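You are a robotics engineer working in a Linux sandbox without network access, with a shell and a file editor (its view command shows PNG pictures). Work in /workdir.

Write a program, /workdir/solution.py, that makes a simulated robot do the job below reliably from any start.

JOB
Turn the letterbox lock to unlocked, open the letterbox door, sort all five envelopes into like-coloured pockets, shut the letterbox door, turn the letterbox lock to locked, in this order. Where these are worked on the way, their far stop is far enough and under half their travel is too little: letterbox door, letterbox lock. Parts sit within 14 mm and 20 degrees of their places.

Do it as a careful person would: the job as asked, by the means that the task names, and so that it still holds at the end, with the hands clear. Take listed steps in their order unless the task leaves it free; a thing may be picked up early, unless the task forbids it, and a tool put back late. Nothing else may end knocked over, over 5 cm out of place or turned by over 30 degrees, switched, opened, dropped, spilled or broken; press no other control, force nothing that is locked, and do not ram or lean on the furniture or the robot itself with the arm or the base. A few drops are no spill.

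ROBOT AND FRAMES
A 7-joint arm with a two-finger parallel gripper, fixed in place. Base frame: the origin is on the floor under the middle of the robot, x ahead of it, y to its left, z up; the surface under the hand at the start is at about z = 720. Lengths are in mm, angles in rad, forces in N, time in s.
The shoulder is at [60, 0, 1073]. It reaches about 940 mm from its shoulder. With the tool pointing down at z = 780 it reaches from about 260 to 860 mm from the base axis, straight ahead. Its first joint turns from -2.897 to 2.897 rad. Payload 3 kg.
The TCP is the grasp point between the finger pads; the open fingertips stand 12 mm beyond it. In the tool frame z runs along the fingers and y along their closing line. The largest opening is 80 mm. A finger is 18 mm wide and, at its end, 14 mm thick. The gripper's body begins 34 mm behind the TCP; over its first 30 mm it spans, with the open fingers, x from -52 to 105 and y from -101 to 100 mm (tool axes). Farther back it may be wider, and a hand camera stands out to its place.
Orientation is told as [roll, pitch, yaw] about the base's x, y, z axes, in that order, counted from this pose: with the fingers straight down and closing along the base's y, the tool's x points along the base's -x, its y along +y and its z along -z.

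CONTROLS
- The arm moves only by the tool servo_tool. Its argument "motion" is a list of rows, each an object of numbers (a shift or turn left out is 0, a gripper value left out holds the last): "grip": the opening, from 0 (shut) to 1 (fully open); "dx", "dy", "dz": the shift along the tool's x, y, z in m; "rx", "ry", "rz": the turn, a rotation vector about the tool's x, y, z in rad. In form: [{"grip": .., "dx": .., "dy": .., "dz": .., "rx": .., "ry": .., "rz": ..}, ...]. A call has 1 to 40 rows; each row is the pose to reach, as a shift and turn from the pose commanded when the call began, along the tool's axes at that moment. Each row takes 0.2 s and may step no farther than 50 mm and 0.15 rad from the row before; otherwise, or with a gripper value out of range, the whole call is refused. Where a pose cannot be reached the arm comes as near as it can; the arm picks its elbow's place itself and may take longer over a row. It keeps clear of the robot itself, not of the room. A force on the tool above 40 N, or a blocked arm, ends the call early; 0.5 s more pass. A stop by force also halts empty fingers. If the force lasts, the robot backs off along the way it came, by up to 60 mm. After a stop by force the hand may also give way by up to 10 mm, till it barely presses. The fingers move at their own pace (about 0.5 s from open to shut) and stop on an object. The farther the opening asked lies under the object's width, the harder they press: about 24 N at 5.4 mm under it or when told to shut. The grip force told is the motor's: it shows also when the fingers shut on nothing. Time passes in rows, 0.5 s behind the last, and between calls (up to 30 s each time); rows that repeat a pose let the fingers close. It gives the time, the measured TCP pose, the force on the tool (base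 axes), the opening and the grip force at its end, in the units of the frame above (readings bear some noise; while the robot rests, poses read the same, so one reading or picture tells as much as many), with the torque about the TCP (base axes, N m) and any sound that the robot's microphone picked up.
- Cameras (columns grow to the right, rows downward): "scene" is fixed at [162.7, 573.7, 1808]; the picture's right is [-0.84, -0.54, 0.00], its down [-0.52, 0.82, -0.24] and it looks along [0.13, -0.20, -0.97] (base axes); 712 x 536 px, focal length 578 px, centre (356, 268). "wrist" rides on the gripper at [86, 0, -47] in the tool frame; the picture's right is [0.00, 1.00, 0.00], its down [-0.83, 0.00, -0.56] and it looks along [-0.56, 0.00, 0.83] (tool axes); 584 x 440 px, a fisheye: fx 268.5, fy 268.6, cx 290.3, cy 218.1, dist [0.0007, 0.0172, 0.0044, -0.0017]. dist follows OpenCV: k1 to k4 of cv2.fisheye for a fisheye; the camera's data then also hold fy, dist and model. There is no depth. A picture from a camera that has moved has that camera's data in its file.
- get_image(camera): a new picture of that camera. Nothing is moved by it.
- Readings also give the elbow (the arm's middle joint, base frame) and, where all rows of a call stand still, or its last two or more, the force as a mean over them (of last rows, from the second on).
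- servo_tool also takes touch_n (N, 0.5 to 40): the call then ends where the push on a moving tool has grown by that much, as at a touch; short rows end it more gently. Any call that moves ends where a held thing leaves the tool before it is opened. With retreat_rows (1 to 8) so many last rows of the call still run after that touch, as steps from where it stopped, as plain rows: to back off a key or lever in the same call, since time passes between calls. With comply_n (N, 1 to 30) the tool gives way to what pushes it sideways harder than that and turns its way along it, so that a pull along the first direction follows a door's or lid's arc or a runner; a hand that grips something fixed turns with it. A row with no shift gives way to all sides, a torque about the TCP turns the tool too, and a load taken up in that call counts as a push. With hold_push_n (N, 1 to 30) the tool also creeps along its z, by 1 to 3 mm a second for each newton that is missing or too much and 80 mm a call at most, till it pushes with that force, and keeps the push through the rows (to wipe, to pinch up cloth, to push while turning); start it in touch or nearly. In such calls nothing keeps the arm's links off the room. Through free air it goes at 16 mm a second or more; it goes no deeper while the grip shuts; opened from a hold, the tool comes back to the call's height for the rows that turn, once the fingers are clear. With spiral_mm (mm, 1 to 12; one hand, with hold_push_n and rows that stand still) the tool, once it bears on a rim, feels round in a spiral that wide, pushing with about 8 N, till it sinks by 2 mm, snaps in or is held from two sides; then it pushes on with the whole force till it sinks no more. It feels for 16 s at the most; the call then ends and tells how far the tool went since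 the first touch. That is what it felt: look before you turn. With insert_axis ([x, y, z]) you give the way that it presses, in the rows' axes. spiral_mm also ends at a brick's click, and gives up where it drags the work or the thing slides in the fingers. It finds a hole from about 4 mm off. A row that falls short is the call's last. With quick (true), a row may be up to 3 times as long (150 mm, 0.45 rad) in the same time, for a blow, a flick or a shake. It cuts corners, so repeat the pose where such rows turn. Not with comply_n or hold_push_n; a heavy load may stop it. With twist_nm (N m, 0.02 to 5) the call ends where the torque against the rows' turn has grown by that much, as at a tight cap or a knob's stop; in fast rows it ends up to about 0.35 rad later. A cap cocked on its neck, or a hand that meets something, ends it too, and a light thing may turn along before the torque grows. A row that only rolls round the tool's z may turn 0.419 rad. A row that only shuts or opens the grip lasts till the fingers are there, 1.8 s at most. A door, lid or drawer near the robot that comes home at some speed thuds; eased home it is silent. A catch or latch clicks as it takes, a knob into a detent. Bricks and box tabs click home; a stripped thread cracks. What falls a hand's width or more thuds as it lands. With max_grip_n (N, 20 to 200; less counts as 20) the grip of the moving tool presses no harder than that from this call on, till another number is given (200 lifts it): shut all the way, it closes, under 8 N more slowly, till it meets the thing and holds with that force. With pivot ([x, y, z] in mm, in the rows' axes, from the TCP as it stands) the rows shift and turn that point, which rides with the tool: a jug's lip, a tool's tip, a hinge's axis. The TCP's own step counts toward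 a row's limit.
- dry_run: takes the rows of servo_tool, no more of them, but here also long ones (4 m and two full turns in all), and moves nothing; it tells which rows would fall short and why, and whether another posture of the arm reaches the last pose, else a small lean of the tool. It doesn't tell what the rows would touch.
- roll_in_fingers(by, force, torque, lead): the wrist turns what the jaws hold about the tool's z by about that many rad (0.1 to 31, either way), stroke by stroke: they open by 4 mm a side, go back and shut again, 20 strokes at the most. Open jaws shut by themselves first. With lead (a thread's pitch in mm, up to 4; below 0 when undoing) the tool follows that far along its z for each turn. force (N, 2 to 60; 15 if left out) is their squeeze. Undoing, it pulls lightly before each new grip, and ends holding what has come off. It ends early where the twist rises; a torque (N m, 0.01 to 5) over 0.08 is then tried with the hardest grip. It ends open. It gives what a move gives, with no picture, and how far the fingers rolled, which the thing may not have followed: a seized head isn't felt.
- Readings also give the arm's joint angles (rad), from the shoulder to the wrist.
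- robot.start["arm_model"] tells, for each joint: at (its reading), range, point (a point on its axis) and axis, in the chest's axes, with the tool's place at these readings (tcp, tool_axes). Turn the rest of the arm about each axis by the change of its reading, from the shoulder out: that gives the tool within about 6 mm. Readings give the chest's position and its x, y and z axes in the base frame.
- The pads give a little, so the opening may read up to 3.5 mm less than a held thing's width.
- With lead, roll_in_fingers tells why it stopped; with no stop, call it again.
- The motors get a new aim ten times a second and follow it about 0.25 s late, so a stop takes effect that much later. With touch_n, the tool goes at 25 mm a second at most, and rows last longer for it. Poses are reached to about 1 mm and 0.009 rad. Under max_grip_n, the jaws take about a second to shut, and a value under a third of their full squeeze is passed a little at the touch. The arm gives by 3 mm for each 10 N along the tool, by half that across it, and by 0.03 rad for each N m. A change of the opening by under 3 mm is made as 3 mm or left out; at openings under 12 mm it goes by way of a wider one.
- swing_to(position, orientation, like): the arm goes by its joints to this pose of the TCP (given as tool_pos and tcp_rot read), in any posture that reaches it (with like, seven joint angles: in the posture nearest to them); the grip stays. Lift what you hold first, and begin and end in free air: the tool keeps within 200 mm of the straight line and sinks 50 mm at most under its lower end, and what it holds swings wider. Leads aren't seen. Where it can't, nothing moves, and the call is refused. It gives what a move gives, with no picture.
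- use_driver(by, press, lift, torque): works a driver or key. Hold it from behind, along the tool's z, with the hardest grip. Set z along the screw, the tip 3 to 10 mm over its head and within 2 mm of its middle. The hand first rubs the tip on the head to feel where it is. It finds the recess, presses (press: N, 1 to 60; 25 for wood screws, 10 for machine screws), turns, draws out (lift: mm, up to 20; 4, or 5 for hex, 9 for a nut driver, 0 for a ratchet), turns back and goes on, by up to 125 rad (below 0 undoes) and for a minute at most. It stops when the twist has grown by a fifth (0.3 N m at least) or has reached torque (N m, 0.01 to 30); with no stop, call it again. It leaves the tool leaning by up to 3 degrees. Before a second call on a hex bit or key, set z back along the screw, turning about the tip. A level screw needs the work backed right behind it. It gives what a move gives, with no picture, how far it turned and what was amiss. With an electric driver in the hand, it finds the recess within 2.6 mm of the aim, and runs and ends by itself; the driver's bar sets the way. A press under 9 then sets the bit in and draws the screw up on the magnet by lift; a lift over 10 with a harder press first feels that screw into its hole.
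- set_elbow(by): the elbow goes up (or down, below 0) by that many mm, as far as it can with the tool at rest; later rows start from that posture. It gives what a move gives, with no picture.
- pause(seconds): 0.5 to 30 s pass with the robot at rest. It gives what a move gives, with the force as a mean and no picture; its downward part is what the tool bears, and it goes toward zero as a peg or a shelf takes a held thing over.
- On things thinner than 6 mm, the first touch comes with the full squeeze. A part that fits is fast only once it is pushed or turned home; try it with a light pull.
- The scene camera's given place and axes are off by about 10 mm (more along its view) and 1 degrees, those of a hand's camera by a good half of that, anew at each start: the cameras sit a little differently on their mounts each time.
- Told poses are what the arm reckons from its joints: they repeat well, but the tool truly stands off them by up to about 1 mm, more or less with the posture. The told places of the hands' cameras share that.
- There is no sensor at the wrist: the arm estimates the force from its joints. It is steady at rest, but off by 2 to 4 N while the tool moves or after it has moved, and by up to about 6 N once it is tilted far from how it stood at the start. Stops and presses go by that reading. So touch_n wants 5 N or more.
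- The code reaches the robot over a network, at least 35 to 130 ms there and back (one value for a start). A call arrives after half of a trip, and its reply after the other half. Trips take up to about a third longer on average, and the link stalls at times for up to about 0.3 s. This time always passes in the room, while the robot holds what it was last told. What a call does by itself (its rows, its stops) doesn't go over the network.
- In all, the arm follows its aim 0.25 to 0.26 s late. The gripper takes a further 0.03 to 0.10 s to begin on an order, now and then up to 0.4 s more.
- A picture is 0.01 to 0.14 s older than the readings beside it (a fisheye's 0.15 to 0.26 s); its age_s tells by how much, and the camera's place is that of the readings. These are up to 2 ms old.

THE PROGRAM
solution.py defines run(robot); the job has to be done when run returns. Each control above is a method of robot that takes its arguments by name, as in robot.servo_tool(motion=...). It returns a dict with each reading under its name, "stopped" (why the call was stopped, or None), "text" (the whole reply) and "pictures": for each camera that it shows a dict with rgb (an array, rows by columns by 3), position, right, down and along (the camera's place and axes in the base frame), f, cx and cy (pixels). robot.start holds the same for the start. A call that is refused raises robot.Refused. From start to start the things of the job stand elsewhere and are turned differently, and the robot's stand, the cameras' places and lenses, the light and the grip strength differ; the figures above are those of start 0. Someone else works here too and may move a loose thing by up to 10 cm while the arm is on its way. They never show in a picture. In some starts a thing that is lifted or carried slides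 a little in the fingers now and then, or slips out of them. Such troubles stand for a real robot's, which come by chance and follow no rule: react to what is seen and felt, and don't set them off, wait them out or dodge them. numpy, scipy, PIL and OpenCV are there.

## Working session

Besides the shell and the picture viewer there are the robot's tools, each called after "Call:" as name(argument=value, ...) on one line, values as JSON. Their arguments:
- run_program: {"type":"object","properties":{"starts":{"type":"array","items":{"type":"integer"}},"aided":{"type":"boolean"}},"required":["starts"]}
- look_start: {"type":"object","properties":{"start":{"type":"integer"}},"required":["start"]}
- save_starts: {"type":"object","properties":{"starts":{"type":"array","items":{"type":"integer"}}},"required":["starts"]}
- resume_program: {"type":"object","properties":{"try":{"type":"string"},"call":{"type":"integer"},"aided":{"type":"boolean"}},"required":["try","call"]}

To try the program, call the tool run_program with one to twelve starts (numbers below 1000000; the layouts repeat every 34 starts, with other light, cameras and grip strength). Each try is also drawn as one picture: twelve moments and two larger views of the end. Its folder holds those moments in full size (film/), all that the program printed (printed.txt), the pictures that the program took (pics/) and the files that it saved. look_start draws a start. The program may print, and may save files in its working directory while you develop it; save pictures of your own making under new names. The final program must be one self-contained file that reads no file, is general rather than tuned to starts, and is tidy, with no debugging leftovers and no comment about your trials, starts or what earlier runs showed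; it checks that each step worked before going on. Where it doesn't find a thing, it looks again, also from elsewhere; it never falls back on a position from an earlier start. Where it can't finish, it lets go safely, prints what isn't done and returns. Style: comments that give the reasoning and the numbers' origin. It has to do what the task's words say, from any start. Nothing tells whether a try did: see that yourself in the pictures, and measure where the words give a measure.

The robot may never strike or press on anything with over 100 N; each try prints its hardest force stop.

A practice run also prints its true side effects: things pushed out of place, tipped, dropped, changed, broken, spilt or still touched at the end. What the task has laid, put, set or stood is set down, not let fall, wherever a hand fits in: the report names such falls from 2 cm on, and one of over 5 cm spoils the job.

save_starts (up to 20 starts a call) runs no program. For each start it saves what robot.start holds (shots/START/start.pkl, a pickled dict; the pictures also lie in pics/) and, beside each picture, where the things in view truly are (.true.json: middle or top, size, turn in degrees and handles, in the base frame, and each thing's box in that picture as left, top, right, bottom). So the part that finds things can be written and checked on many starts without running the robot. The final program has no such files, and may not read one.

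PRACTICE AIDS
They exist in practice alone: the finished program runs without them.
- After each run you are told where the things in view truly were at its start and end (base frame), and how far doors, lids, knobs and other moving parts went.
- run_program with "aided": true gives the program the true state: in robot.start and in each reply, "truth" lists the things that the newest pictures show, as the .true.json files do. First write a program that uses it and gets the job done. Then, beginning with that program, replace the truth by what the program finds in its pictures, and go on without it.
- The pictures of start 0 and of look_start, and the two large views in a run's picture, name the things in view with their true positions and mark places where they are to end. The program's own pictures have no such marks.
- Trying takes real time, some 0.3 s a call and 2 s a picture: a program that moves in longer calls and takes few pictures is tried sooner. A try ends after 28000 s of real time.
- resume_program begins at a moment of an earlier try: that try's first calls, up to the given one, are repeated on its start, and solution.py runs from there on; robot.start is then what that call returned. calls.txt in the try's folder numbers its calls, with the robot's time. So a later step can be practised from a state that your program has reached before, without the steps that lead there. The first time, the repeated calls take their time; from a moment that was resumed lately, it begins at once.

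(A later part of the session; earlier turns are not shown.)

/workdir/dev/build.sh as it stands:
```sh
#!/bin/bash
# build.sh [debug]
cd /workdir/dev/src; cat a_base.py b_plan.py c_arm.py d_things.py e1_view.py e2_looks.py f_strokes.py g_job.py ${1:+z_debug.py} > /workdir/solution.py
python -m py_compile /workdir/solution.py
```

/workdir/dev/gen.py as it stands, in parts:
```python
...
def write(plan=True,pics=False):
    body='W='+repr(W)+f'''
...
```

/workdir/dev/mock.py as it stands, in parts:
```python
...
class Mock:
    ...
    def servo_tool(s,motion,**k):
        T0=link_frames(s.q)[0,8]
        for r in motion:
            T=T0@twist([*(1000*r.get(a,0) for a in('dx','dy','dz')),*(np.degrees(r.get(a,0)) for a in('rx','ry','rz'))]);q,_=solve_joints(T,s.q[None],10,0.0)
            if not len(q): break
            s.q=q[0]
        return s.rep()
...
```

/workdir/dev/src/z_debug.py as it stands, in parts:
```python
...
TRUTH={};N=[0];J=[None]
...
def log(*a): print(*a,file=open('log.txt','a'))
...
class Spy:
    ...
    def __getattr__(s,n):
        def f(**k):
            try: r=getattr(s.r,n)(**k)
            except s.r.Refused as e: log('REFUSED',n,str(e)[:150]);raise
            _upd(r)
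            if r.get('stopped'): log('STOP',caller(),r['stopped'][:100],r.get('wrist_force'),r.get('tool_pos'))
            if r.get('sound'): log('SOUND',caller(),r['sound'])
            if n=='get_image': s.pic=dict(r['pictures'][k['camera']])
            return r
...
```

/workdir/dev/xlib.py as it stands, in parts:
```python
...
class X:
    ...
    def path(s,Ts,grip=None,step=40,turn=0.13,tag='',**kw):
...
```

View /workdir/dev/m1.png

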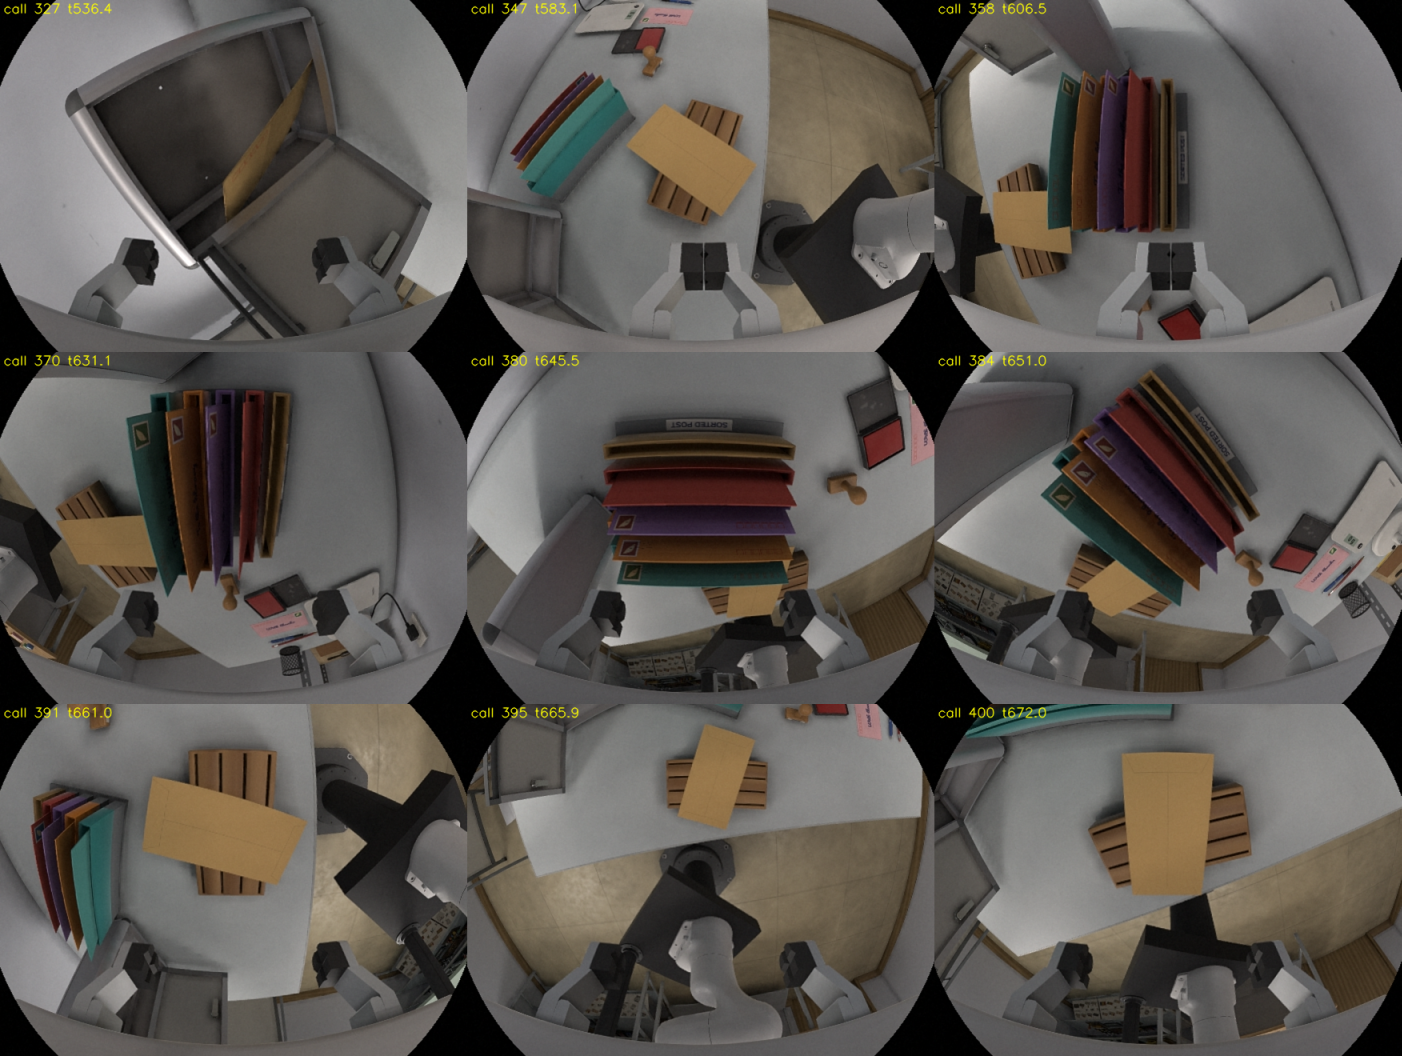

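```bash
cd /workdir/dev; cat > /tmp/x.py <<'EOF'
def run(robot):
    s=robot.start
    print(s['text'][:900])
    for i in range(4):
        r=robot.pause(seconds=0.5); print(r['opening'],r['grasp_force'],r.get('stopped'))
EOF
cp /tmp/x.py ../solution.py; cat src/e1_view.py | sed -n 1,160p
```

```text
# ------------------------------------------------------------------ pictures

FIELD = 1.05    # rad from its axis, up to which the fisheye's round picture is clean
LIGHT, RED, YELLOW = X, Y, Z = np.eye(3)
MOVED = (120, 120, 0, 0, 0, 30)    # how far to search for a thing that someone may have moved


class View:
    """A wrist picture, with the camera's told pose and the arm's joints when it was taken."""

    def __init__(self, picture, joints):
        self.joints = joints
        self.pose = shift(*picture['position'])
        self.pose[:3, :3] = np.c_[picture['right'], picture['down'], picture['along']]
        self.told = self.pose
        self.focal = np.float32([picture['f'], picture['fy']])
        self.centre = np.float32([picture['cx'], picture['cy']])
        self.dist = picture['dist']
        self.rgb = np.asarray(picture['rgb'], np.float32)
        # Lightness, redness and yellowness as logarithms: differences between two spots then
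        # depend neither on the exposure nor on the colour cast.
        r, g, b = np.log(cv2.GaussianBlur(self.rgb, (0, 0), 0.6) + 8).transpose(2, 0, 1)
        self.tones = np.dstack([(r + g + b) / 3, r - g, (r + g) / 2 - b])

    def project(self, p):
        """Pixels of points in the camera's own axes; far off the picture if they are not in view."""
        off_axis = np.hypot(p[..., :1], p[..., 1:2]) + 1e-6
        angle = np.arctan2(off_axis, p[..., 2:])
        bent = angle * np.polyval(np.float32([*self.dist[::-1], 1]), angle ** 2)
        pixels = p[..., :2] * (bent / off_axis) * self.focal + self.centre
        return np.where(angle < FIELD, pixels, -9).astype(np.float32)

    def sample(self, poses, points):
        """The tones at a thing's points, for each of many poses of it; nan where not in view."""
        local = (inv(self.pose) @ poses).astype(np.float32)
        p = np.float32(points) @ local[:, :3, :3].transpose(0, 2, 1) + local[:, None, :3, 3]
        return cv2.remap(self.tones, self.project(p), None, cv2.INTER_LINEAR, borderValue=(np.nan,) * 3)

    def blank(self, obstacle):
        """Rubs a known thing out of the picture, so that it is not taken for another."""
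        frame, half, _ = obstacle
        pixels = self.project(carry(inv(self.pose) @ frame, grid(*np.linspace(-half, half, 6).T)))
        pixels = pixels[pixels[:, 0] != -9].astype(np.int32)
        if len(pixels):
            cv2.fillConvexPoly(self.tones, cv2.convexHull(pixels), (np.nan,) * 3)

    def flatten(self, frame, xs, ys):
        """The picture as it lies on the x-y plane of a frame: a row for each y, a column for each x."""
        x, y = np.meshgrid(xs, ys)
        pixels = self.project(carry(inv(self.pose) @ frame, np.stack([x, y, 0 * x], -1)))
        return cv2.remap(self.rgb, pixels, None, cv2.INTER_CUBIC)


def upright(y):
    """The plane at this y of a thing's frame, with its x along x and its y along z."""
    return shift(y=y) @ turn('x', 90)


def calibration(views, box):
    """How the wrist camera really sits on the hand and how far off the joints' zeros are: the
    values for which the details of the door's painted panel fall on the same spots in all views.
    Also gives the letterbox's pose with the door's plane corrected, and the misfit that is left."""
    xs, zs = np.arange(-75, 75, 0.4), np.arange(35, 247, 0.4)
    panel = box @ upright(PANEL_Y)
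    sift, found = cv2.SIFT_create(contrastThreshold=0.02), []
    for view in views:
        grey = cv2.normalize(view.flatten(panel, xs, zs).mean(2), None, 0, 255, cv2.NORM_MINMAX, cv2.CV_8U)
        keys, looks = sift.detectAndCompute(grey, None)
        spots = np.array([(*k.pt, 0) for k in keys]).reshape(-1, 3) * 0.4 + (xs[0], zs[0], 0)
        found.append((spots, looks, carry(inv(view.pose) @ panel, spots)))
    matches = []    # for each detail seen twice: the two views and the rays in their cameras' axes
    for i, j in zip(*np.triu_indices(len(views), 1)):
        (spots_i, looks_i, rays_i), (spots_j, looks_j, rays_j) = found[i], found[j]
        if min(len(spots_i), len(spots_j)) < 2:
            continue
        for best, second in cv2.BFMatcher().knnMatch(looks_i, looks_j, 2):
            a, b = best.queryIdx, best.trainIdx
            if (best.distance < 0.7 * second.distance and np.linalg.norm(spots_i[a] - spots_j[b]) < 30
                    and np.linalg.norm(spots_i[a, :2] - KEY[::2]) > 25):    # the key stands out of the plane
                matches.append(((i, j), (rays_i[a], rays_j[b])))
    if len(matches) < 200:
        raise Trouble('too little of the letterbox door is seen')
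    which, rays = map(np.array, zip(*matches))
    joints, told = np.array([v.joints for v in views]), np.array([v.told for v in views])

    def unpack(v):
        # An offset of the first or the last joint can't be told from a shift of the box or the camera.
        return twist(v[:6]), np.radians([0, *v[6:11], 0]), box @ shift(y=v[11]) @ turn('z', v[12])

    def misfit(v):
        mount, offsets, moved = unpack(v)
        eyes = (inv(moved @ upright(PANEL_Y)) @ arm_error(joints, offsets) @ told @ mount)[which]
        d = np.einsum('nkij,nkj->nki', eyes[..., :3, :3], rays)
        spots = eyes[..., :2, 3] - d[..., :2] * eyes[..., 2:3, 3] / d[..., 2:]
        return np.r_[(spots[:, 0] - spots[:, 1]).ravel(), 0.03 * v[:6], 3 * v[6:11]]

    v = np.zeros(13)
    for scale in (3, 0.3):
        result = least_squares(misfit, v, loss='soft_l1', f_scale=scale)
        v = result.x
    return *unpack(v), np.median(np.abs(result.fun))


def probes(spots, others, contrast):
    """Tests for a thing's looks. Each compares a spot with another, given in the thing's frame. It
    is met if the first differs from the second by about contrast or more, in lightness or in hue."""
    return np.concatenate(np.broadcast_arrays(spots, others, contrast), -1, dtype=np.float32).reshape(-1, 9)


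def rate(views, looks, poses):
    """How well a thing's looks are met at each of these poses: near 1 if fully, 0 by chance.
    The limits set on such ratings lie between what the thing gives and what its empty place gives."""
    points, contrast = np.vstack([looks[:, :3], looks[:, 3:6]]), looks[:, 6:]
    size = np.linalg.norm(contrast, axis=1)
    heeded = np.where(contrast[:, :1] != 0, LIGHT, RED + YELLOW).astype(np.float32)
    total = np.zeros(len(poses))
    for view in views:
        for i in range(0, len(poses), 2000):
            d = np.subtract(*np.split(view.sample(poses[i:i + 2000], points), 2, 1)) * heeded
            # The cosine between the difference seen and the one expected, less where that is faint.
            met = np.einsum('npk,pk->np', d, contrast) / size
            met /= np.sqrt(np.einsum('npk,npk->np', d, d) + size ** 2 / 6)
            total[i:i + 2000] += np.nan_to_num(met).mean(1)
    return total / len(views)


def fit(views, looks, frame, spread, tries=3000, about=(0, 0, 0)):
    """The pose near frame at which a thing's looks are met best, and its rating. Spread is how far
    to search along the frame's axes and round them, about the given point. The best tries are
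    bred on in ever smaller steps."""
    rng = np.random.default_rng(0)
    frame, back = frame @ shift(*about), inv(shift(*about))
    spread = np.float32(spread)
    v = rng.uniform(-1, 1, (tries, 6)) * spread
    step = spread / tries ** (1 / np.count_nonzero(spread))
    for keep in (tries // 100 + 30, 40, 30, 20, 15, 10, 10, 10, 10, 1):
        rating = rate(views, looks, frame @ twist(v) @ back)
        best = v[np.argsort(-rating)[:keep]]
        bred = np.repeat(best, 15, 0) + rng.normal(0, 1, (15 * keep, 6)) * step
        v = np.vstack([best, np.clip(bred, -spread, spread)])
        step *= 0.72
    return frame @ twist(best[0]) @ back, rating.max()


def grid(xs, ys, zs):
    return np.stack(np.meshgrid(xs, ys, zs, indexing='ij'), -1).reshape(-1, 3)


def track(views, looks, frame, rise=0):
    """Where a thing stands that was at frame when it was last seen, and the rating of that. It may
    have been moved by up to 10 cm since, so that is tried too, and believed if it fits clearly better.
    With rise, its height is fitted too, which takes up the arm's own error in this posture."""
    coarse, fine = looks
    frame = on_table(*frame[:2, 3], yaw_of(frame))
    elsewhere, _ = fit(views, coarse, frame, MOVED, 30000)
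    near = (fit(views, fine, T, (20, 14, 0, 0, 0, 5), 5000)[0] for T in (frame, elsewhere))
    stay, move = (fit(views, fine, T, (5, 5, rise, 0, 0, 3)) for T in near)
    return move if move[1] > stay[1] + 0.03 else stay
```

Call:
resume_program(try="081_start152", call=346, aided=true)

```text
start 152: the program ran to its end; ended at 587 s after 4 calls; force stops 0; side effects: none; picture: runs/082_start152/film.png
truly, at the start (base frame, mm): letterbox door middle [414.0, 618.0, 858.0], turned to 0.0 degrees (shut 0.0, open 112.0); sorting rack middle [637.0, 447.0, 776.0], turned 107.0 degrees; red envelope middle [441.0, 254.0, 781.0], turned -55.0 degrees; purple envelope middle [388.0, 217.0, 781.0], turned -55.0 degrees; orange envelope middle [467.0, 272.0, 781.0], turned -55.0 degrees; teal envelope middle [415.0, 235.0, 781.0], turned -55.0 degrees; black key middle [455.0, 574.0, 863.0], turned 52.0 degrees; letterbox middle [442.0, 653.0, 866.0], turned -38.0 degrees
truly, at the end (base frame, mm): letterbox lock middle [226.0, 589.0, 855.0], turned to 89.3 degrees (shut 0.0, open 90.0); letterbox door middle [273.0, 625.0, 858.0], turned to 112.0 degrees (shut 0.0, open 112.0); sorting rack middle [637.0, 447.0, 776.0], turned 107.0 degrees; brown envelope middle [435.0, 255.0, 756.0], turned 19.0 degrees; red envelope middle [653.0, 451.0, 796.0], turned -73.0 degrees; purple envelope middle [623.0, 440.0, 806.0], turned 107.0 degrees; orange envelope middle [593.0, 429.0, 816.0], turned 107.0 degrees; teal envelope middle [563.0, 419.0, 826.0], turned 107.0 degrees; black key middle [218.0, 602.0, 863.0], turned -60.0 degrees; letter stand middle [425.0, 242.0, 738.0], turned -55.0 degrees; letterbox middle [442.0, 652.0, 866.0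], turned -37.0 degrees
truly, parts that move: letterbox door turns from 0 (shut) to 112 (open) degrees: 0 at the start, 0 to 112 on the way, 112 at the end; letterbox lock turns from 0 (shut) to 90 (open) degrees: 89.3 at the start, 89.3 to 89.3 on the way, 89.3 at the end
time_s: 583.0
tool_pos: [290.2, 333.7, 1038.4]
tcp_rot: [0.002, 0.871, 2.539]
wrist_force: [4.0, -2.8, 2.1]
mean force: [3.99, -2.83, 2.06]
wrist_torque: [0.37, 0.16, -0.16]
opening: 0.8
grasp_force: 0.0
joint angles: [0.515, -0.307, 0.756, 2.503, -0.674, 1.216, -0.962]
elbow: [-1.2, 30.1, 1392.0]
chest position: [0.1, -0.1, 1073.0]
chest axes: [[1.0, 0.0, 0.0], [0.0, 1.0, 0.0], [0.0, 0.0, 1.0]]
0.8 0.0 None
0.8 0.0 None
0.8 0.0 None
0.8 0.2 None
```

```bash
cd /workdir/dev; python - <<'EOF'
s=open('src/z_debug.py').read()
s=s.replace("""            if n=='get_image':""","""            if J[0] and len(J[0].arm.load) and n!='get_image': log('   carry',n,r['time_s'],r['opening'],r['grasp_force'],TRUTH.get('brown envelope',{}).get('centre') if 0 else '')
            if n=='get_image':""")
open('src/z_debug.py','w').write(s)
EOF
./build.sh debug
```

```text
(no output)
```

Call:
run_program(starts=[152], aided=true)

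```text
start 152: the program ran to its end; ended at 1008 s after 531 calls; force stops 0; side effects: none; picture: runs/083_start152/film.png
truly, at the start (base frame, mm): letterbox door middle [414.0, 618.0, 858.0], turned to 0.0 degrees (shut 0.0, open 112.0); sorting rack middle [637.0, 447.0, 776.0], turned 107.0 degrees; red envelope middle [441.0, 254.0, 781.0], turned -55.0 degrees; purple envelope middle [388.0, 217.0, 781.0], turned -55.0 degrees; orange envelope middle [467.0, 272.0, 781.0], turned -55.0 degrees; teal envelope middle [415.0, 235.0, 781.0], turned -55.0 degrees; black key middle [455.0, 574.0, 863.0], turned 52.0 degrees; letterbox middle [442.0, 653.0, 866.0], turned -38.0 degrees
truly, at the end (base frame, mm): letterbox lock middle [476.0, 579.0, 863.0], turned to 0.6 degrees (shut 0.0, open 90.0); letterbox door middle [417.0, 613.0, 858.0], turned to 0.0 degrees (shut 0.0, open 112.0); sorting rack middle [637.0, 447.0, 776.0], turned 107.0 degrees; brown envelope middle [413.0, 530.0, 729.0], turned -45.0 degrees; red envelope middle [653.0, 452.0, 796.0], turned -73.0 degrees; purple envelope middle [624.0, 439.0, 806.0], turned 107.0 degrees; orange envelope middle [593.0, 430.0, 816.0], turned 107.0 degrees; teal envelope middle [563.0, 419.0, 826.0], turned 107.0 degrees; black key middle [460.0, 571.0, 863.0], turned 52.0 degrees; letterbox middle [444.0, 649.0, 866.0], turned -36.0 degrees; letter stand middle [425.0, 242.0, 738.0], turned -55.0 degrees
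truly, parts that move: letterbox door turns from 0 (shut) to 112 (open) degrees: 0 at the start, 0 to 112 on the way, 0 at the end; letterbox lock turns from 0 (shut) to 90 (open) degrees: 0 at the start, 0 to 89.6 on the way, 0.6 at the end
Not done: sort the brown envelope (it has fallen where it can not be slid to the edge of the desk).
```

```bash
cd /workdir; cp dev/solution_u5.py solution.py; grep -n "carry\|STOP\|SOUND\|TROUBLE\|find_fallen\|drag\|brink" runs/083_start152/log.txt | cut -c1-210 | tail -110
```

```text
70:   carry swing_to 268.1 1.5 24.2 
71:   carry swing_to 269.7 1.5 24.0 
73:   carry pause 271.0 1.5 24.2 
76:   carry servo_tool 273.2 1.5 23.6 
77:   carry servo_tool 276.9 1.5 24.2 
78:   carry servo_tool 279.4 1.5 24.1 
91:   carry swing_to 332.1 1.5 24.4 
92:   carry swing_to 333.7 1.5 24.2 
93:   carry swing_to 335.1 1.5 24.2 
94:   carry swing_to 336.6 1.5 24.3 
95:   carry swing_to 338.1 1.5 24.4 
97:   carry pause 339.3 1.5 23.7 
100:   carry servo_tool 341.8 1.5 23.8 
101:   carry servo_tool 345.4 1.5 24.4 
102:   carry servo_tool 348.0 1.5 24.0 
113:   carry swing_to 391.3 1.5 24.0 
114:   carry swing_to 392.8 1.5 24.4 
115:   carry swing_to 394.3 1.5 24.3 
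116:   carry swing_to 395.9 1.5 23.9 
117:   carry swing_to 397.4 1.5 24.0 
118:   carry swing_to 398.9 1.5 24.3 
119:   carry swing_to 400.8 1.5 23.4 
121:   carry pause 402.1 1.5 24.4 
124:   carry servo_tool 405.1 1.5 23.8 
125:   carry servo_tool 408.6 1.5 24.5 
126:   carry servo_tool 411.2 1.5 24.1 
137:   carry swing_to 455.3 1.5 23.5 
138:   carry swing_to 456.8 1.5 24.1 
139:   carry swing_to 458.4 1.5 24.3 
140:   carry swing_to 459.9 1.5 24.4 
141:   carry swing_to 461.3 1.5 23.7 
142:   carry swing_to 462.9 1.5 24.4 
144:   carry pause 464.2 1.5 24.0 
147:   carry servo_tool 466.5 1.5 24.2 
148:   carry servo_tool 470.1 1.5 24.6 
149:   carry servo_tool 472.7 1.5 23.7 
173:   carry swing_to 565.1 0.9 0.5 
174:   carry swing_to 566.5 0.9 1.0 
175:   carry swing_to 568.3 0.9 0.9 
176:   carry swing_to 570.0 0.9 1.0 
177:   carry swing_to 571.8 0.9 0.6 
178:   carry swing_to 574.3 0.9 0.4 
179:   carry swing_to 576.1 1.1 0.5 
180:   carry swing_to 578.4 1.5 1.6 
181:   carry swing_to 579.9 0.8 0.2 
182:   carry pause 581.2 0.8 0.0 
185:   carry servo_tool 583.9 0.8 0.1 
186:   carry servo_tool 588.3 0.8 0.0 
187:   carry servo_tool 591.1 0.8 0.1 
189:   carry swing_to 594.2 0.8 0.0 
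190:   carry swing_to 595.8 0.8 0.1 
191:   carry swing_to 597.3 0.8 0.1 
192:   carry swing_to 599.1 0.8 0.1 
193:   carry swing_to 600.6 0.8 0.1 
194:   carry swing_to 602.7 0.8 0.1 
195:   carry swing_to 603.9 0.8 0.0 
197:   carry pause 605.2 0.8 0.0 
200:   carry servo_tool 608.2 0.8 0.1 
201:   carry servo_tool 615.0 0.8 0.0 
202:   carry servo_tool 617.6 0.8 0.0 
216:  fit find_fallen 0.66
220:  find_fallen True err[1.4 0.4 0. ] 0.5 [[410.0, 536.0, 729.0], -46.0, 7]
221:look v48_pickup-findbrink-bareviews-deskviews t682 op80.0 box[443.0, 652.0, 866.0] -37.0 0 door 112.0 lock 89.6
222:  fit find_brink 0.74
223:  find_brink d [-500.2  331. ] yaw -45.3
227:TROUBLE pick_up drag it has fallen where it can not be slid to the edge of the desk 0.74
231:  fit find_fallen 0.66
235:  find_fallen True err[1.8 1.2 0. ] 0.4 [[410.0, 536.0, 729.0], -46.0, 7]
239:TROUBLE pick_up drag it has fallen where it can not be slid to the edge of the desk 0.92
243:  fit find_fallen 0.66
247:  find_fallen True err[2.5 0.3 0. ] -0.1 [[410.0, 536.0, 729.0], -46.0, 7]
251:TROUBLE pick_up drag it has fallen where it can not be slid to the edge of the desk 0.91
255:  fit find_fallen 0.66
259:  find_fallen True err[1.9 0.6 0. ] 0.3 [[410.0, 536.0, 729.0], -46.0, 7]
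263:TROUBLE pick_up drag it has fallen where it can not be slid to the edge of the desk 0.92
```

```bash
cd /workdir; sed -n 150,174p runs/083_start152/log.txt | cut -c1-220; awk '$2>525 && $2<585' runs/083_start152/calls.txt | awk '{printf "%s:%s:%s ", $1,$2,substr($4,1,5)}'; echo; grep -n "^   carry" -r runs/*/log.txt -l; sed -n 55,84p dev/src/f_strokes.py
```

```text
look v34_deliver-inpocket-viewsof t485 op79.6 box[443.0, 652.0, 866.0] -37.0 0 door 112.0 lock 89.6
  measure rack q0.58 moved 0.5 err[-0.3  1.9  0. ] -0.5 door 112.0
  fit in_pocket 0.96
look v35_deliver-takeletter-locate-viewsof t500 op79.6 box[443.0, 652.0, 866.0] -37.0 0 door 112.0 lock 89.6
  measure letterbox q0.91 moved 1.5 err[0.1 0.1 0.3] -0.6 door 112.0
  fit see_letter 0.88
  fit see_letter 0.23
  see_letter False corner[ 68.7  43.1 220.2] err[-1.   0.5 -6.8] tilt 70 lean -20.8 slew -2.2
  enter deliver.take_letter 0
look v36_deliver-takeletter t507 op79.6 box[443.0, 652.0, 866.0] -37.0 0 door 112.0 lock 89.6
  measure letterbox q0.83 moved 1.5 err[0.5 0.4 0.2] -1.2 door 112.0
look v37_deliver-takeletter t527 op79.6 box[443.0, 652.0, 866.0] -37.0 0 door 112.0 lock 89.6
look v38_deliver-takeletter-locate-viewsof t533 op79.6 box[443.0, 652.0, 866.0] -37.0 0 door 112.0 lock 89.6
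  measure letterbox q0.67 moved 1.0 err[0.2 0.2 1. ] -1.4 door 112.0
  fit see_letter 0.22
  fit see_letter 0.76
  see_letter True corner[  2.3 -94.4 222.3] err[-0.9 -1.9  0.3] tilt 108 lean 18.0 slew 31.3
  enter deliver.take_letter 0
look v39_deliver-takeletter t537 op79.6 box[443.0, 652.0, 866.0] -37.0 0 door 112.0 lock 89.6
  fit see_letter 0.19
  fit see_letter 0.75
  see_letter True corner[  0.  -90.7 223.7] err[-1.4 -0.4  0.6] tilt 108 lean 17.0 slew 31.3
  way brown 3.3 (3, (0, -7, 0))
   carry swing_to 565.1 0.9 0.5 
   carry swing_to 566.5 0.9 1.0 
314:525.8:servo 315:527.1:pause 316:527.2:get_i 317:528.6:servo 318:530.0:swing 319:531.5:swing 320:532.7:pause 321:532.8:get_i 322:534.8:swing 323:536.1:swing 324:537.4:pause 325:537.5:get_i 326:539.4:servo 327:541.4:servo 328:543.8:servo 329:545.6:servo 330:551.8:servo 331:556.6:servo 332:559.2:servo 333:565.1:swing 334:566.5:swing 335:568.3:swing 336:570.0:swing 337:571.8:swing 338:574.3:swing 339:576.1:swing 340:578.4:swing 341:579.9:swing 342:581.2:pause 343:581.3:get_i 344:583.9:servo 
runs/083_start152/log.txt
HOOK = [((21.9, -9.3, 99.4), -2, 52, -63), ((14.7, -9.9, 99.7), 4, 52, -60)]
PULL = [((13.5, -33.0, 104.1), 6, 43, -59), ((13.1, -55.3, 103.4), 10, 36, -57),
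        ((2.7, -63.9, 103.9), 16, 36, -49), ((-8.4, -73.1, 104.5), 23, 36, -40),
        ((-10.6, -82.9, 104.0), 28, 36, -34), ((-8.5, -89.5, 101.3), 32, 36, -33)]
UNHOOK = [((14.6, -116.6, 121.0), 34, 36, -33), ((46.3, -163.5, 162.2), 34, 36, -33)]


def hook_stroke():
    """Its parts with their paces. The pull is brisk, or the letter creeps off the pad."""
    slide, hook, pull, unhook = ([hand(*row) for row in rows] for rows in (SLIDE, HOOK, PULL, UNHOOK))
    way_in = [shift(-8) @ drawn_back(slide[0], 130), shift(-6) @ drawn_back(slide[0], 16)]
    return [(way_in, 10), ([drawn_back(slide[0], 12)] + slide, 4), (hook, 4), (pull, 8), (unhook[:1], 5),
            (unhook[1:], 10)]


# The hand in the letter's frame, 11 mm in from both edges of its top right corner.
PINCH = shift(-11, -11, 0) @ turn('z', 62) @ turn('y', -90) @ turn('z', -90)
# The way out past the door's edge and over the sill: the hand's shift, the letter's slew and lean.
WITHDRAW = [((15, -10, 2), 34, 48), ((30, -20, 4), 33, 44), ((34, -36, 8), 25, 37),
            ((38, -55, 14), 14, 31), ((40, -80, 18), 6, 30), ((40, -105, 34), 6, 32)]


def pinch_stroke(letter, end):
    """The way to the tipped letter's corner, and the way out with it. In line with the letter the
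    hand would meet the box's roof, so it comes 33 degrees off and the paper bends."""
    at = turn('z', -2, letter[:3, 3]) @ letter @ shift(0, -7, 1) @ turn('x', 33) @ shift(z=-2) @ PINCH
    way_out = [letter_frame(at[:3, 3] + by, slew, lean) @ shift(11, 11, 0) @ PINCH
               for by, slew, lean in WITHDRAW + [(end, 6, 32)]]
    return [shift(5, -15) @ drawn_back(at, 80), drawn_back(at, 35), at], way_out
```

```bash
cd /workdir; python - <<'EOF'
import glob
for d in sorted(glob.glob('runs/081_*'))+['runs/083_start152']:
    c=[l.split() for l in open(d+'/calls.txt')]
    k=''.join({'servo_tool':'v','swing_to':'s','pause':'p','get_image':'g'}[x[3]] for x in c)
    i=k.rfind('gvvvvvvv',0,len(k))
    import re
    for m in re.finditer('gvvvvvvv(?!v)',k):
        i=m.start()
        if 420<float(c[i][1])<650: print(d[-8:],c[i][0],[round(float(c[j+1][1])-float(c[j][1]),1) for j in range(i,i+9)])
EOF
cat > solution.py <<'EOF'
def run(robot):
    print(robot.start['text'][:330])
    r=robot.pause(seconds=1); print(r['opening'],r['grasp_force'])
    robot.get_image(camera='wrist')
    for i in range(2):
        r=robot.servo_tool(motion=[{'grip':0}]*4); print('again',r['time_s'],r['opening'],r['grasp_force'])
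EOF
```

```text
start147 295 [2.0, 2.0, 2.4, 1.6, 1.9, 4.8, 2.6, 3.0, 1.5]
start147 316 [2.2, 6.0, 2.6, 2.0, 1.8, 1.4, 1.9, 2.0, 1.5]
start148 276 [2.6, 1.8, 1.4, 1.3, 1.6, 2.6, 1.7, 1.9, 1.4]
start148 344 [1.9, 1.9, 2.4, 1.6, 1.5, 4.8, 2.6, 3.2, 1.2]
start148 372 [2.1, 5.9, 2.0, 1.4, 1.7, 1.4, 1.8, 1.9, 1.5]
start149 277 [2.8, 1.8, 1.4, 1.4, 1.4, 2.6, 1.8, 2.1, 1.4]
start149 288 [2.3, 3.6, 2.6, 2.4, 1.9, 1.3, 1.8, 1.7, 1.5]
start149 333 [2.0, 2.0, 2.4, 1.6, 6.2, 4.8, 2.6, 5.6, 1.2]
start149 364 [2.3, 6.0, 3.3, 1.6, 1.8, 1.4, 1.8, 2.0, 1.6]
start150 288 [2.0, 2.0, 2.3, 1.8, 1.6, 4.8, 2.6, 2.9, 1.5]
start150 318 [2.2, 6.0, 2.0, 1.6, 1.7, 1.3, 1.8, 1.6, 1.7]
start150 365 [2.4, 2.6, 1.6, 8.6, 1.6, 2.2, 1.8, 1.2, 0.1]
start151 275 [2.1, 3.6, 2.5, 1.4, 1.7, 1.4, 1.8, 1.2, 1.2]
start151 316 [1.9, 2.0, 2.3, 1.6, 1.6, 4.7, 2.6, 4.0, 1.3]
start151 343 [2.2, 6.0, 2.5, 1.6, 1.8, 1.5, 1.7, 1.7, 1.5]
start152 269 [2.7, 2.0, 1.6, 1.4, 1.6, 2.6, 1.8, 2.4, 1.5]
start152 285 [2.3, 3.6, 2.6, 1.8, 1.8, 1.4, 1.8, 2.0, 1.1]
start152 327 [2.0, 2.0, 2.4, 1.8, 6.2, 4.8, 2.6, 5.4, 1.3]
start152 358 [3.0, 6.0, 2.6, 1.6, 1.8, 1.4, 1.9, 1.6, 1.6]
start153 297 [2.0, 2.0, 2.5, 1.6, 1.6, 4.8, 3.4, 4.4, 1.9]
start153 322 [2.2, 6.1, 2.6, 2.1, 1.8, 1.2, 1.8, 2.3, 1.3]
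start155 290 [2.0, 2.7, 2.3, 6.2, 1.7, 4.8, 3.3, 3.8, 1.2]
start155 315 [2.2, 6.0, 3.0, 1.6, 1.7, 1.2, 1.7, 2.3, 1.5]
start156 309 [1.9, 2.0, 2.4, 1.7, 1.8, 4.7, 2.6, 2.7, 1.2]
start156 331 [2.1, 6.0, 2.5, 2.0, 1.8, 1.1, 1.8, 2.4, 1.1]
start157 264 [2.8, 2.1, 1.8, 1.5, 1.7, 2.6, 1.9, 2.2, 1.5]
start157 276 [2.3, 3.6, 2.7, 1.7, 2.0, 1.5, 1.8, 1.8, 1.5]
start157 324 [2.0, 2.1, 2.5, 1.9, 1.8, 4.9, 2.7, 3.1, 1.5]
start157 352 [2.2, 6.1, 2.1, 1.5, 1.9, 1.2, 1.9, 1.8, 2.0]
start158 260 [2.5, 3.6, 2.6, 1.5, 1.8, 1.3, 1.8, 1.1, 1.3]
start158 308 [1.9, 2.1, 2.4, 1.7, 1.8, 4.9, 2.6, 3.1, 1.4]
start159 300 [1.9, 1.9, 2.4, 1.5, 1.8, 4.8, 2.5, 5.9, 1.4]
start159 324 [2.8, 6.0, 2.6, 1.5, 1.8, 1.3, 1.8, 2.0, 1.5]
start152 269 [2.7, 1.8, 1.6, 1.4, 1.6, 2.6, 1.8, 2.3, 1.5]
start152 284 [2.2, 3.6, 2.6, 1.8, 1.8, 1.2, 1.8, 2.8, 1.9]
start152 325 [1.9, 2.0, 2.4, 1.8, 6.2, 4.8, 2.6, 5.9, 1.4]
start152 355 [2.9, 6.8, 2.6, 1.6, 1.8, 1.2, 1.9, 1.9, 1.4]
```

Call:
resume_program(try="083_start152", call=330, aided=true)

```text
start 152: the program ran to its end; ended at 556 s after 4 calls; force stops 0; side effects: letter is still touched; picture: runs/084_start152/film.png
truly, at the start (base frame, mm): letterbox door middle [414.0, 618.0, 858.0], turned to 0.0 degrees (shut 0.0, open 112.0); sorting rack middle [637.0, 447.0, 776.0], turned 107.0 degrees; red envelope middle [441.0, 254.0, 781.0], turned -55.0 degrees; purple envelope middle [388.0, 217.0, 781.0], turned -55.0 degrees; orange envelope middle [467.0, 272.0, 781.0], turned -55.0 degrees; teal envelope middle [415.0, 235.0, 781.0], turned -55.0 degrees; black key middle [455.0, 574.0, 863.0], turned 52.0 degrees; letterbox middle [442.0, 653.0, 866.0], turned -38.0 degrees
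truly, at the end (base frame, mm): letterbox lock middle [226.0, 588.0, 855.0], turned to 89.6 degrees (shut 0.0, open 90.0); letterbox door middle [273.0, 625.0, 858.0], turned to 112.0 degrees (shut 0.0, open 112.0); sorting rack middle [637.0, 447.0, 776.0], turned 107.0 degrees; brown envelope middle [436.0, 652.0, 849.0], turned 12.0 degrees; red envelope middle [653.0, 452.0, 796.0], turned -73.0 degrees; purple envelope middle [624.0, 439.0, 806.0], turned 107.0 degrees; orange envelope middle [593.0, 430.0, 816.0], turned 107.0 degrees; teal envelope middle [563.0, 419.0, 826.0], turned 107.0 degrees; letterbox middle [443.0, 652.0, 866.0], turned -37.0 degrees; black key middle [218.0, 602.0, 863.0], turned -60.0 degrees; letter stand middle [425.0, 242.0, 738.0], turned -55.0 degrees
truly, parts that move: letterbox door turns from 0 (shut) to 112 (open) degrees: 0 at the start, 0 to 112 on the way, 112 at the end; letterbox lock turns from 0 (shut) to 90 (open) degrees: 89.6 at the start, 89.6 to 89.6 on the way, 89.6 at the end
time_s: 551.8
tool_pos: [393.7, 594.5, 931.6]
tcp_rot: [-0.927, -0.286, 2.267]
wrist_force: [1.1, -3.0, 4.4]
mean force: [1.12, -3.04, 4.36]
wrist_torque: [-0.45, 0.07, 0.18]
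opening: 1.5
grasp_force: 1.7
joint angles: [-0.026, 0.895, 1.152, 2.023, -2.347, 0.632, 0.548]
elbow: [329.8, 68.1, 1244.0]
joints allow a turn about the 
1.5 1.8
again 554.9 1.5 1.5
again 556.3 1.5 2.1
```

```bash
cd /workdir; python - <<'EOF'
import glob,re,os
for d in sorted(glob.glob('runs/*')):
    n=int(d.split('start')[1])
    if n<100 or not os.path.exists(d+'/calls.txt'): continue
    c=[l.split() for l in open(d+'/calls.txt')]
    if len(c)<300: continue
    k=''.join({'servo_tool':'v','swing_to':'s','pause':'p','get_image':'g'}.get(x[3],'?') for x in c)
    out=[]
    for m in re.finditer('gv{5,}',k):
        i=m.start(); L=m.end()-i-1
        dt=[round(float(c[j+1][1])-float(c[j][1]),1) for j in range(i,i+L)]
        # long calls other than the letter's 6 s way into the pocket / key turn
        for j,x in enumerate(dt):
            if 5.0<x<8 and not (j==1 and L>=7): out.append((c[i+j+1][0],j,dt))
    if out: print(d[5:],*out,sep='\n     ')
EOF
cat > solution.py <<'EOF'
def run(robot):
    def g(o,n=4,**k):
        r=robot.servo_tool(motion=[{'grip':o/80}]*n,**k); print(o,k,r['time_s'],r['opening'],r['grasp_force'],r['stopped'])
    print(robot.start['text'][330:])
    g(6);g(0);g(14);g(0);g(14);g(0);g(20);g(0)
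EOF
```

```text
046_start100
     ('280', 1, [4.0, 5.2, 2.3, 3.2, 2.4, 2.1])
046_start102
     ('314', 1, [4.0, 5.2, 1.5, 3.2, 2.4, 2.2])
046_start104
     ('303', 1, [4.2, 5.2, 1.5, 3.2, 2.4, 2.2])
046_start105
     ('311', 1, [4.1, 5.3, 1.7, 3.3, 2.4, 2.4])
046_start106
     ('317', 1, [4.2, 5.3, 1.6, 3.2, 2.5, 2.2])
046_start107
     ('279', 1, [4.8, 5.2, 1.6, 3.2, 2.4, 2.4])
046_start109
     ('314', 1, [4.2, 5.4, 1.7, 3.2, 2.5, 2.2])
046_start110
     ('313', 1, [4.2, 5.1, 1.6, 3.2, 2.3, 2.2])
046_start111
     ('310', 1, [4.8, 5.1, 1.6, 3.3, 2.4, 2.1])
050_start112
     ('292', 1, [4.1, 5.2, 1.6, 3.2, 2.4, 2.3])
     ('316', 3, [2.6, 2.1, 2.4, 6.2, 2.0, 4.8, 2.6])
050_start113
     ('287', 1, [4.0, 5.1, 1.6, 3.3, 2.4, 2.3])
     ('307', 3, [2.0, 2.0, 2.5, 6.2, 1.6, 4.9, 2.6])
050_start114
     ('325', 1, [4.0, 5.2, 1.6, 3.2, 2.4, 2.2])
     ('346', 3, [1.8, 2.0, 2.4, 6.2, 1.8, 4.8, 2.6])
050_start115
     ('314', 1, [3.9, 5.2, 1.7, 3.2, 2.4, 2.2])
050_start116
     ('269', 1, [4.2, 5.1, 1.5, 3.2, 2.4, 2.2])
050_start117
     ('297', 1, [4.8, 5.3, 1.6, 3.4, 2.4, 2.4])
050_start119
     ('270', 1, [4.0, 5.2, 1.5, 3.3, 2.4, 2.2])
050_start120
     ('278', 1, [4.8, 5.2, 1.5, 3.2, 2.3, 2.2])
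050_start121
     ('270', 1, [4.0, 5.1, 1.6, 3.2, 2.3, 2.2])
050_start122
     ('285', 1, [4.1, 5.3, 1.6, 3.2, 2.4, 2.2])
050_start123
     ('297', 1, [3.9, 5.2, 1.6, 3.2, 2.4, 2.2])
     ('317', 3, [1.7, 2.0, 2.4, 6.1, 1.8, 4.8, 2.6])
051_start120
     ('278', 1, [4.8, 5.2, 1.5, 3.2, 2.3, 2.2])
052_start124
     ('286', 1, [3.8, 5.2, 1.6, 3.2, 2.4, 2.1])
052_start125
     ('289', 1, [4.4, 5.2, 1.7, 3.3, 2.4, 2.2])
     ('309', 4, [2.0, 2.1, 2.4, 1.7, 6.2, 4.9, 2.6])
052_start126
     ('270', 1, [4.0, 5.2, 1.6, 3.1, 2.4, 2.2])
052_start127
     ('293', 1, [4.1, 5.2, 1.6, 3.1, 2.4, 2.2])
052_start128
     ('314', 1, [4.1, 5.9, 1.5, 3.2, 2.4, 2.1])
     ('361', 4, [2.3, 6.0, 1.7, 1.0, 5.5, 1.8, 1.0, 6.0, 1.3, 1.6, 1.8, 1.3, 1.8])
     ('364', 7, [2.3, 6.0, 1.7, 1.0, 5.5, 1.8, 1.0, 6.0, 1.3, 1.6, 1.8, 1.3, 1.8])
052_start129
     ('313', 1, [4.0, 5.2, 1.7, 3.2, 2.4, 2.2])
052_start131
     ('282', 1, [4.6, 5.2, 1.5, 3.2, 2.3, 2.2])
052_start132
     ('279', 1, [4.1, 5.2, 1.6, 3.2, 2.3, 2.2])
     ('299', 3, [2.2, 2.7, 2.4, 6.9, 1.8, 4.8, 2.6])
052_start133
     ('287', 1, [4.1, 5.1, 1.6, 3.1, 2.6, 2.0])
052_start154
     ('327', 1, [4.2, 5.2, 1.7, 3.4, 2.3, 2.2])
056_start120
     ('284', 1, [4.6, 5.2, 1.6, 3.1, 2.5, 2.2])
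069_start134
     ('306', 3, [2.0, 2.0, 2.4, 6.2, 1.7, 4.8, 2.6])
069_start135
     ('311', 1, [4.1, 5.2, 1.6, 3.3, 2.4, 2.0])
     ('336', 3, [1.9, 2.0, 2.3, 6.2, 1.6, 4.8, 2.7])
069_start136
     ('314', 1, [4.1, 5.2, 1.6, 3.2, 2.4, 2.2])
069_start139
     ('308', 1, [4.8, 5.3, 1.6, 3.2, 2.4, 2.2])
     ('327', 3, [2.0, 1.9, 2.4, 6.2, 1.6, 4.8, 2.6])
069_start140
     ('298', 1, [4.0, 5.2, 1.6, 3.3, 2.4, 2.1])
069_start141
     ('305', 3, [1.9, 2.0, 2.4, 6.2, 1.5, 4.8, 2.8])
069_start143
     ('308', 1, [4.1, 5.2, 1.6, 3.2, 2.4, 2.3])
069_start144
     ('334', 3, [1.9, 2.0, 2.4, 6.1, 1.6, 4.7, 1.8])
069_start146
     ('284', 1, [4.2, 5.2, 1.6, 3.2, 2.4, 2.2])
070_start137
     ('300', 1, [4.2, 5.2, 1.6, 3.2, 2.4, 2.2])
081_start148
     ('326', 1, [4.8, 5.2, 1.5, 3.2, 2.4, 2.1])
081_start149
     ('338', 4, [2.0, 2.0, 2.4, 1.6, 6.2, 4.8, 2.6])
081_start150
     ('269', 1, [4.1, 5.1, 1.5, 4.0, 2.4, 2.1])
081_start151
     ('301', 1, [4.7, 5.1, 1.6, 3.2, 2.3, 2.2])
081_start152
     ('332', 4, [2.0, 2.0, 2.4, 1.8, 6.2, 4.8, 2.6])
081_start155
     ('274', 1, [4.1, 5.1, 1.6, 3.2, 2.3, 2.2])
     ('294', 3, [2.0, 2.7, 2.3, 6.2, 1.7, 4.8, 3.3])
081_start156
     ('286', 1, [4.1, 5.2, 1.6, 3.1, 2.4, 2.2])
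081_start157
     ('308', 1, [4.1, 5.3, 1.7, 3.3, 2.5, 2.2])
082_start152
     ('332', 4, [2.0, 2.0, 2.4, 1.8, 6.2, 4.8, 2.6])
083_start152
     ('330', 4, [1.9, 2.0, 2.4, 1.8, 6.2, 4.8, 2.6])
084_start152
     ('330', 4, [1.9, 2.0, 2.4, 1.8, 6.2])
```

Call:
resume_program(try="083_start152", call=330, aided=true)

```text
start 152: the program ran to its end; ended at 565 s after 8 calls; force stops 0; side effects: letter is still touched; picture: runs/085_start152/film.png
truly, at the start (base frame, mm): letterbox door middle [414.0, 618.0, 858.0], turned to 0.0 degrees (shut 0.0, open 112.0); sorting rack middle [637.0, 447.0, 776.0], turned 107.0 degrees; red envelope middle [441.0, 254.0, 781.0], turned -55.0 degrees; purple envelope middle [388.0, 217.0, 781.0], turned -55.0 degrees; orange envelope middle [467.0, 272.0, 781.0], turned -55.0 degrees; teal envelope middle [415.0, 235.0, 781.0], turned -55.0 degrees; black key middle [455.0, 574.0, 863.0], turned 52.0 degrees; letterbox middle [442.0, 653.0, 866.0], turned -38.0 degrees
truly, at the end (base frame, mm): letterbox lock middle [226.0, 588.0, 855.0], turned to 89.6 degrees (shut 0.0, open 90.0); letterbox door middle [273.0, 625.0, 858.0], turned to 112.0 degrees (shut 0.0, open 112.0); sorting rack middle [637.0, 447.0, 776.0], turned 107.0 degrees; brown envelope middle [446.0, 651.0, 846.0], turned 57.0 degrees; red envelope middle [653.0, 452.0, 796.0], turned -73.0 degrees; purple envelope middle [624.0, 439.0, 806.0], turned 107.0 degrees; orange envelope middle [593.0, 430.0, 816.0], turned 107.0 degrees; teal envelope middle [563.0, 419.0, 826.0], turned 107.0 degrees; letterbox middle [443.0, 652.0, 866.0], turned -37.0 degrees; black key middle [218.0, 602.0, 863.0], turned -60.0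 degrees; letter stand middle [425.0, 242.0, 738.0], turned -55.0 degrees
truly, parts that move: letterbox door turns from 0 (shut) to 112 (open) degrees: 0 at the start, 0 to 112 on the way, 112 at the end; letterbox lock turns from 0 (shut) to 90 (open) degrees: 89.6 at the start, 89.6 to 89.6 on the way, 89.6 at the end
tool's z of: [2.094, -5.411]
chest position: [0.1, -0.1, 1073.0]
chest axes: [[1.0, 0.0, 0.0], [0.0, 1.0, 0.0], [0.0, 0.0, 1.0]]
6 {} 553.2 5.3 0.7 None
0 {} 554.8 0.6 23.7 None
14 {} 556.6 14.4 0.0 None
0 {} 558.2 0.6 23.0 None
14 {} 559.8 13.7 0.0 None
0 {} 561.4 0.2 23.7 None
20 {} 563.0 20.1 0.0 None
0 {} 564.5 0.2 23.1 None
```

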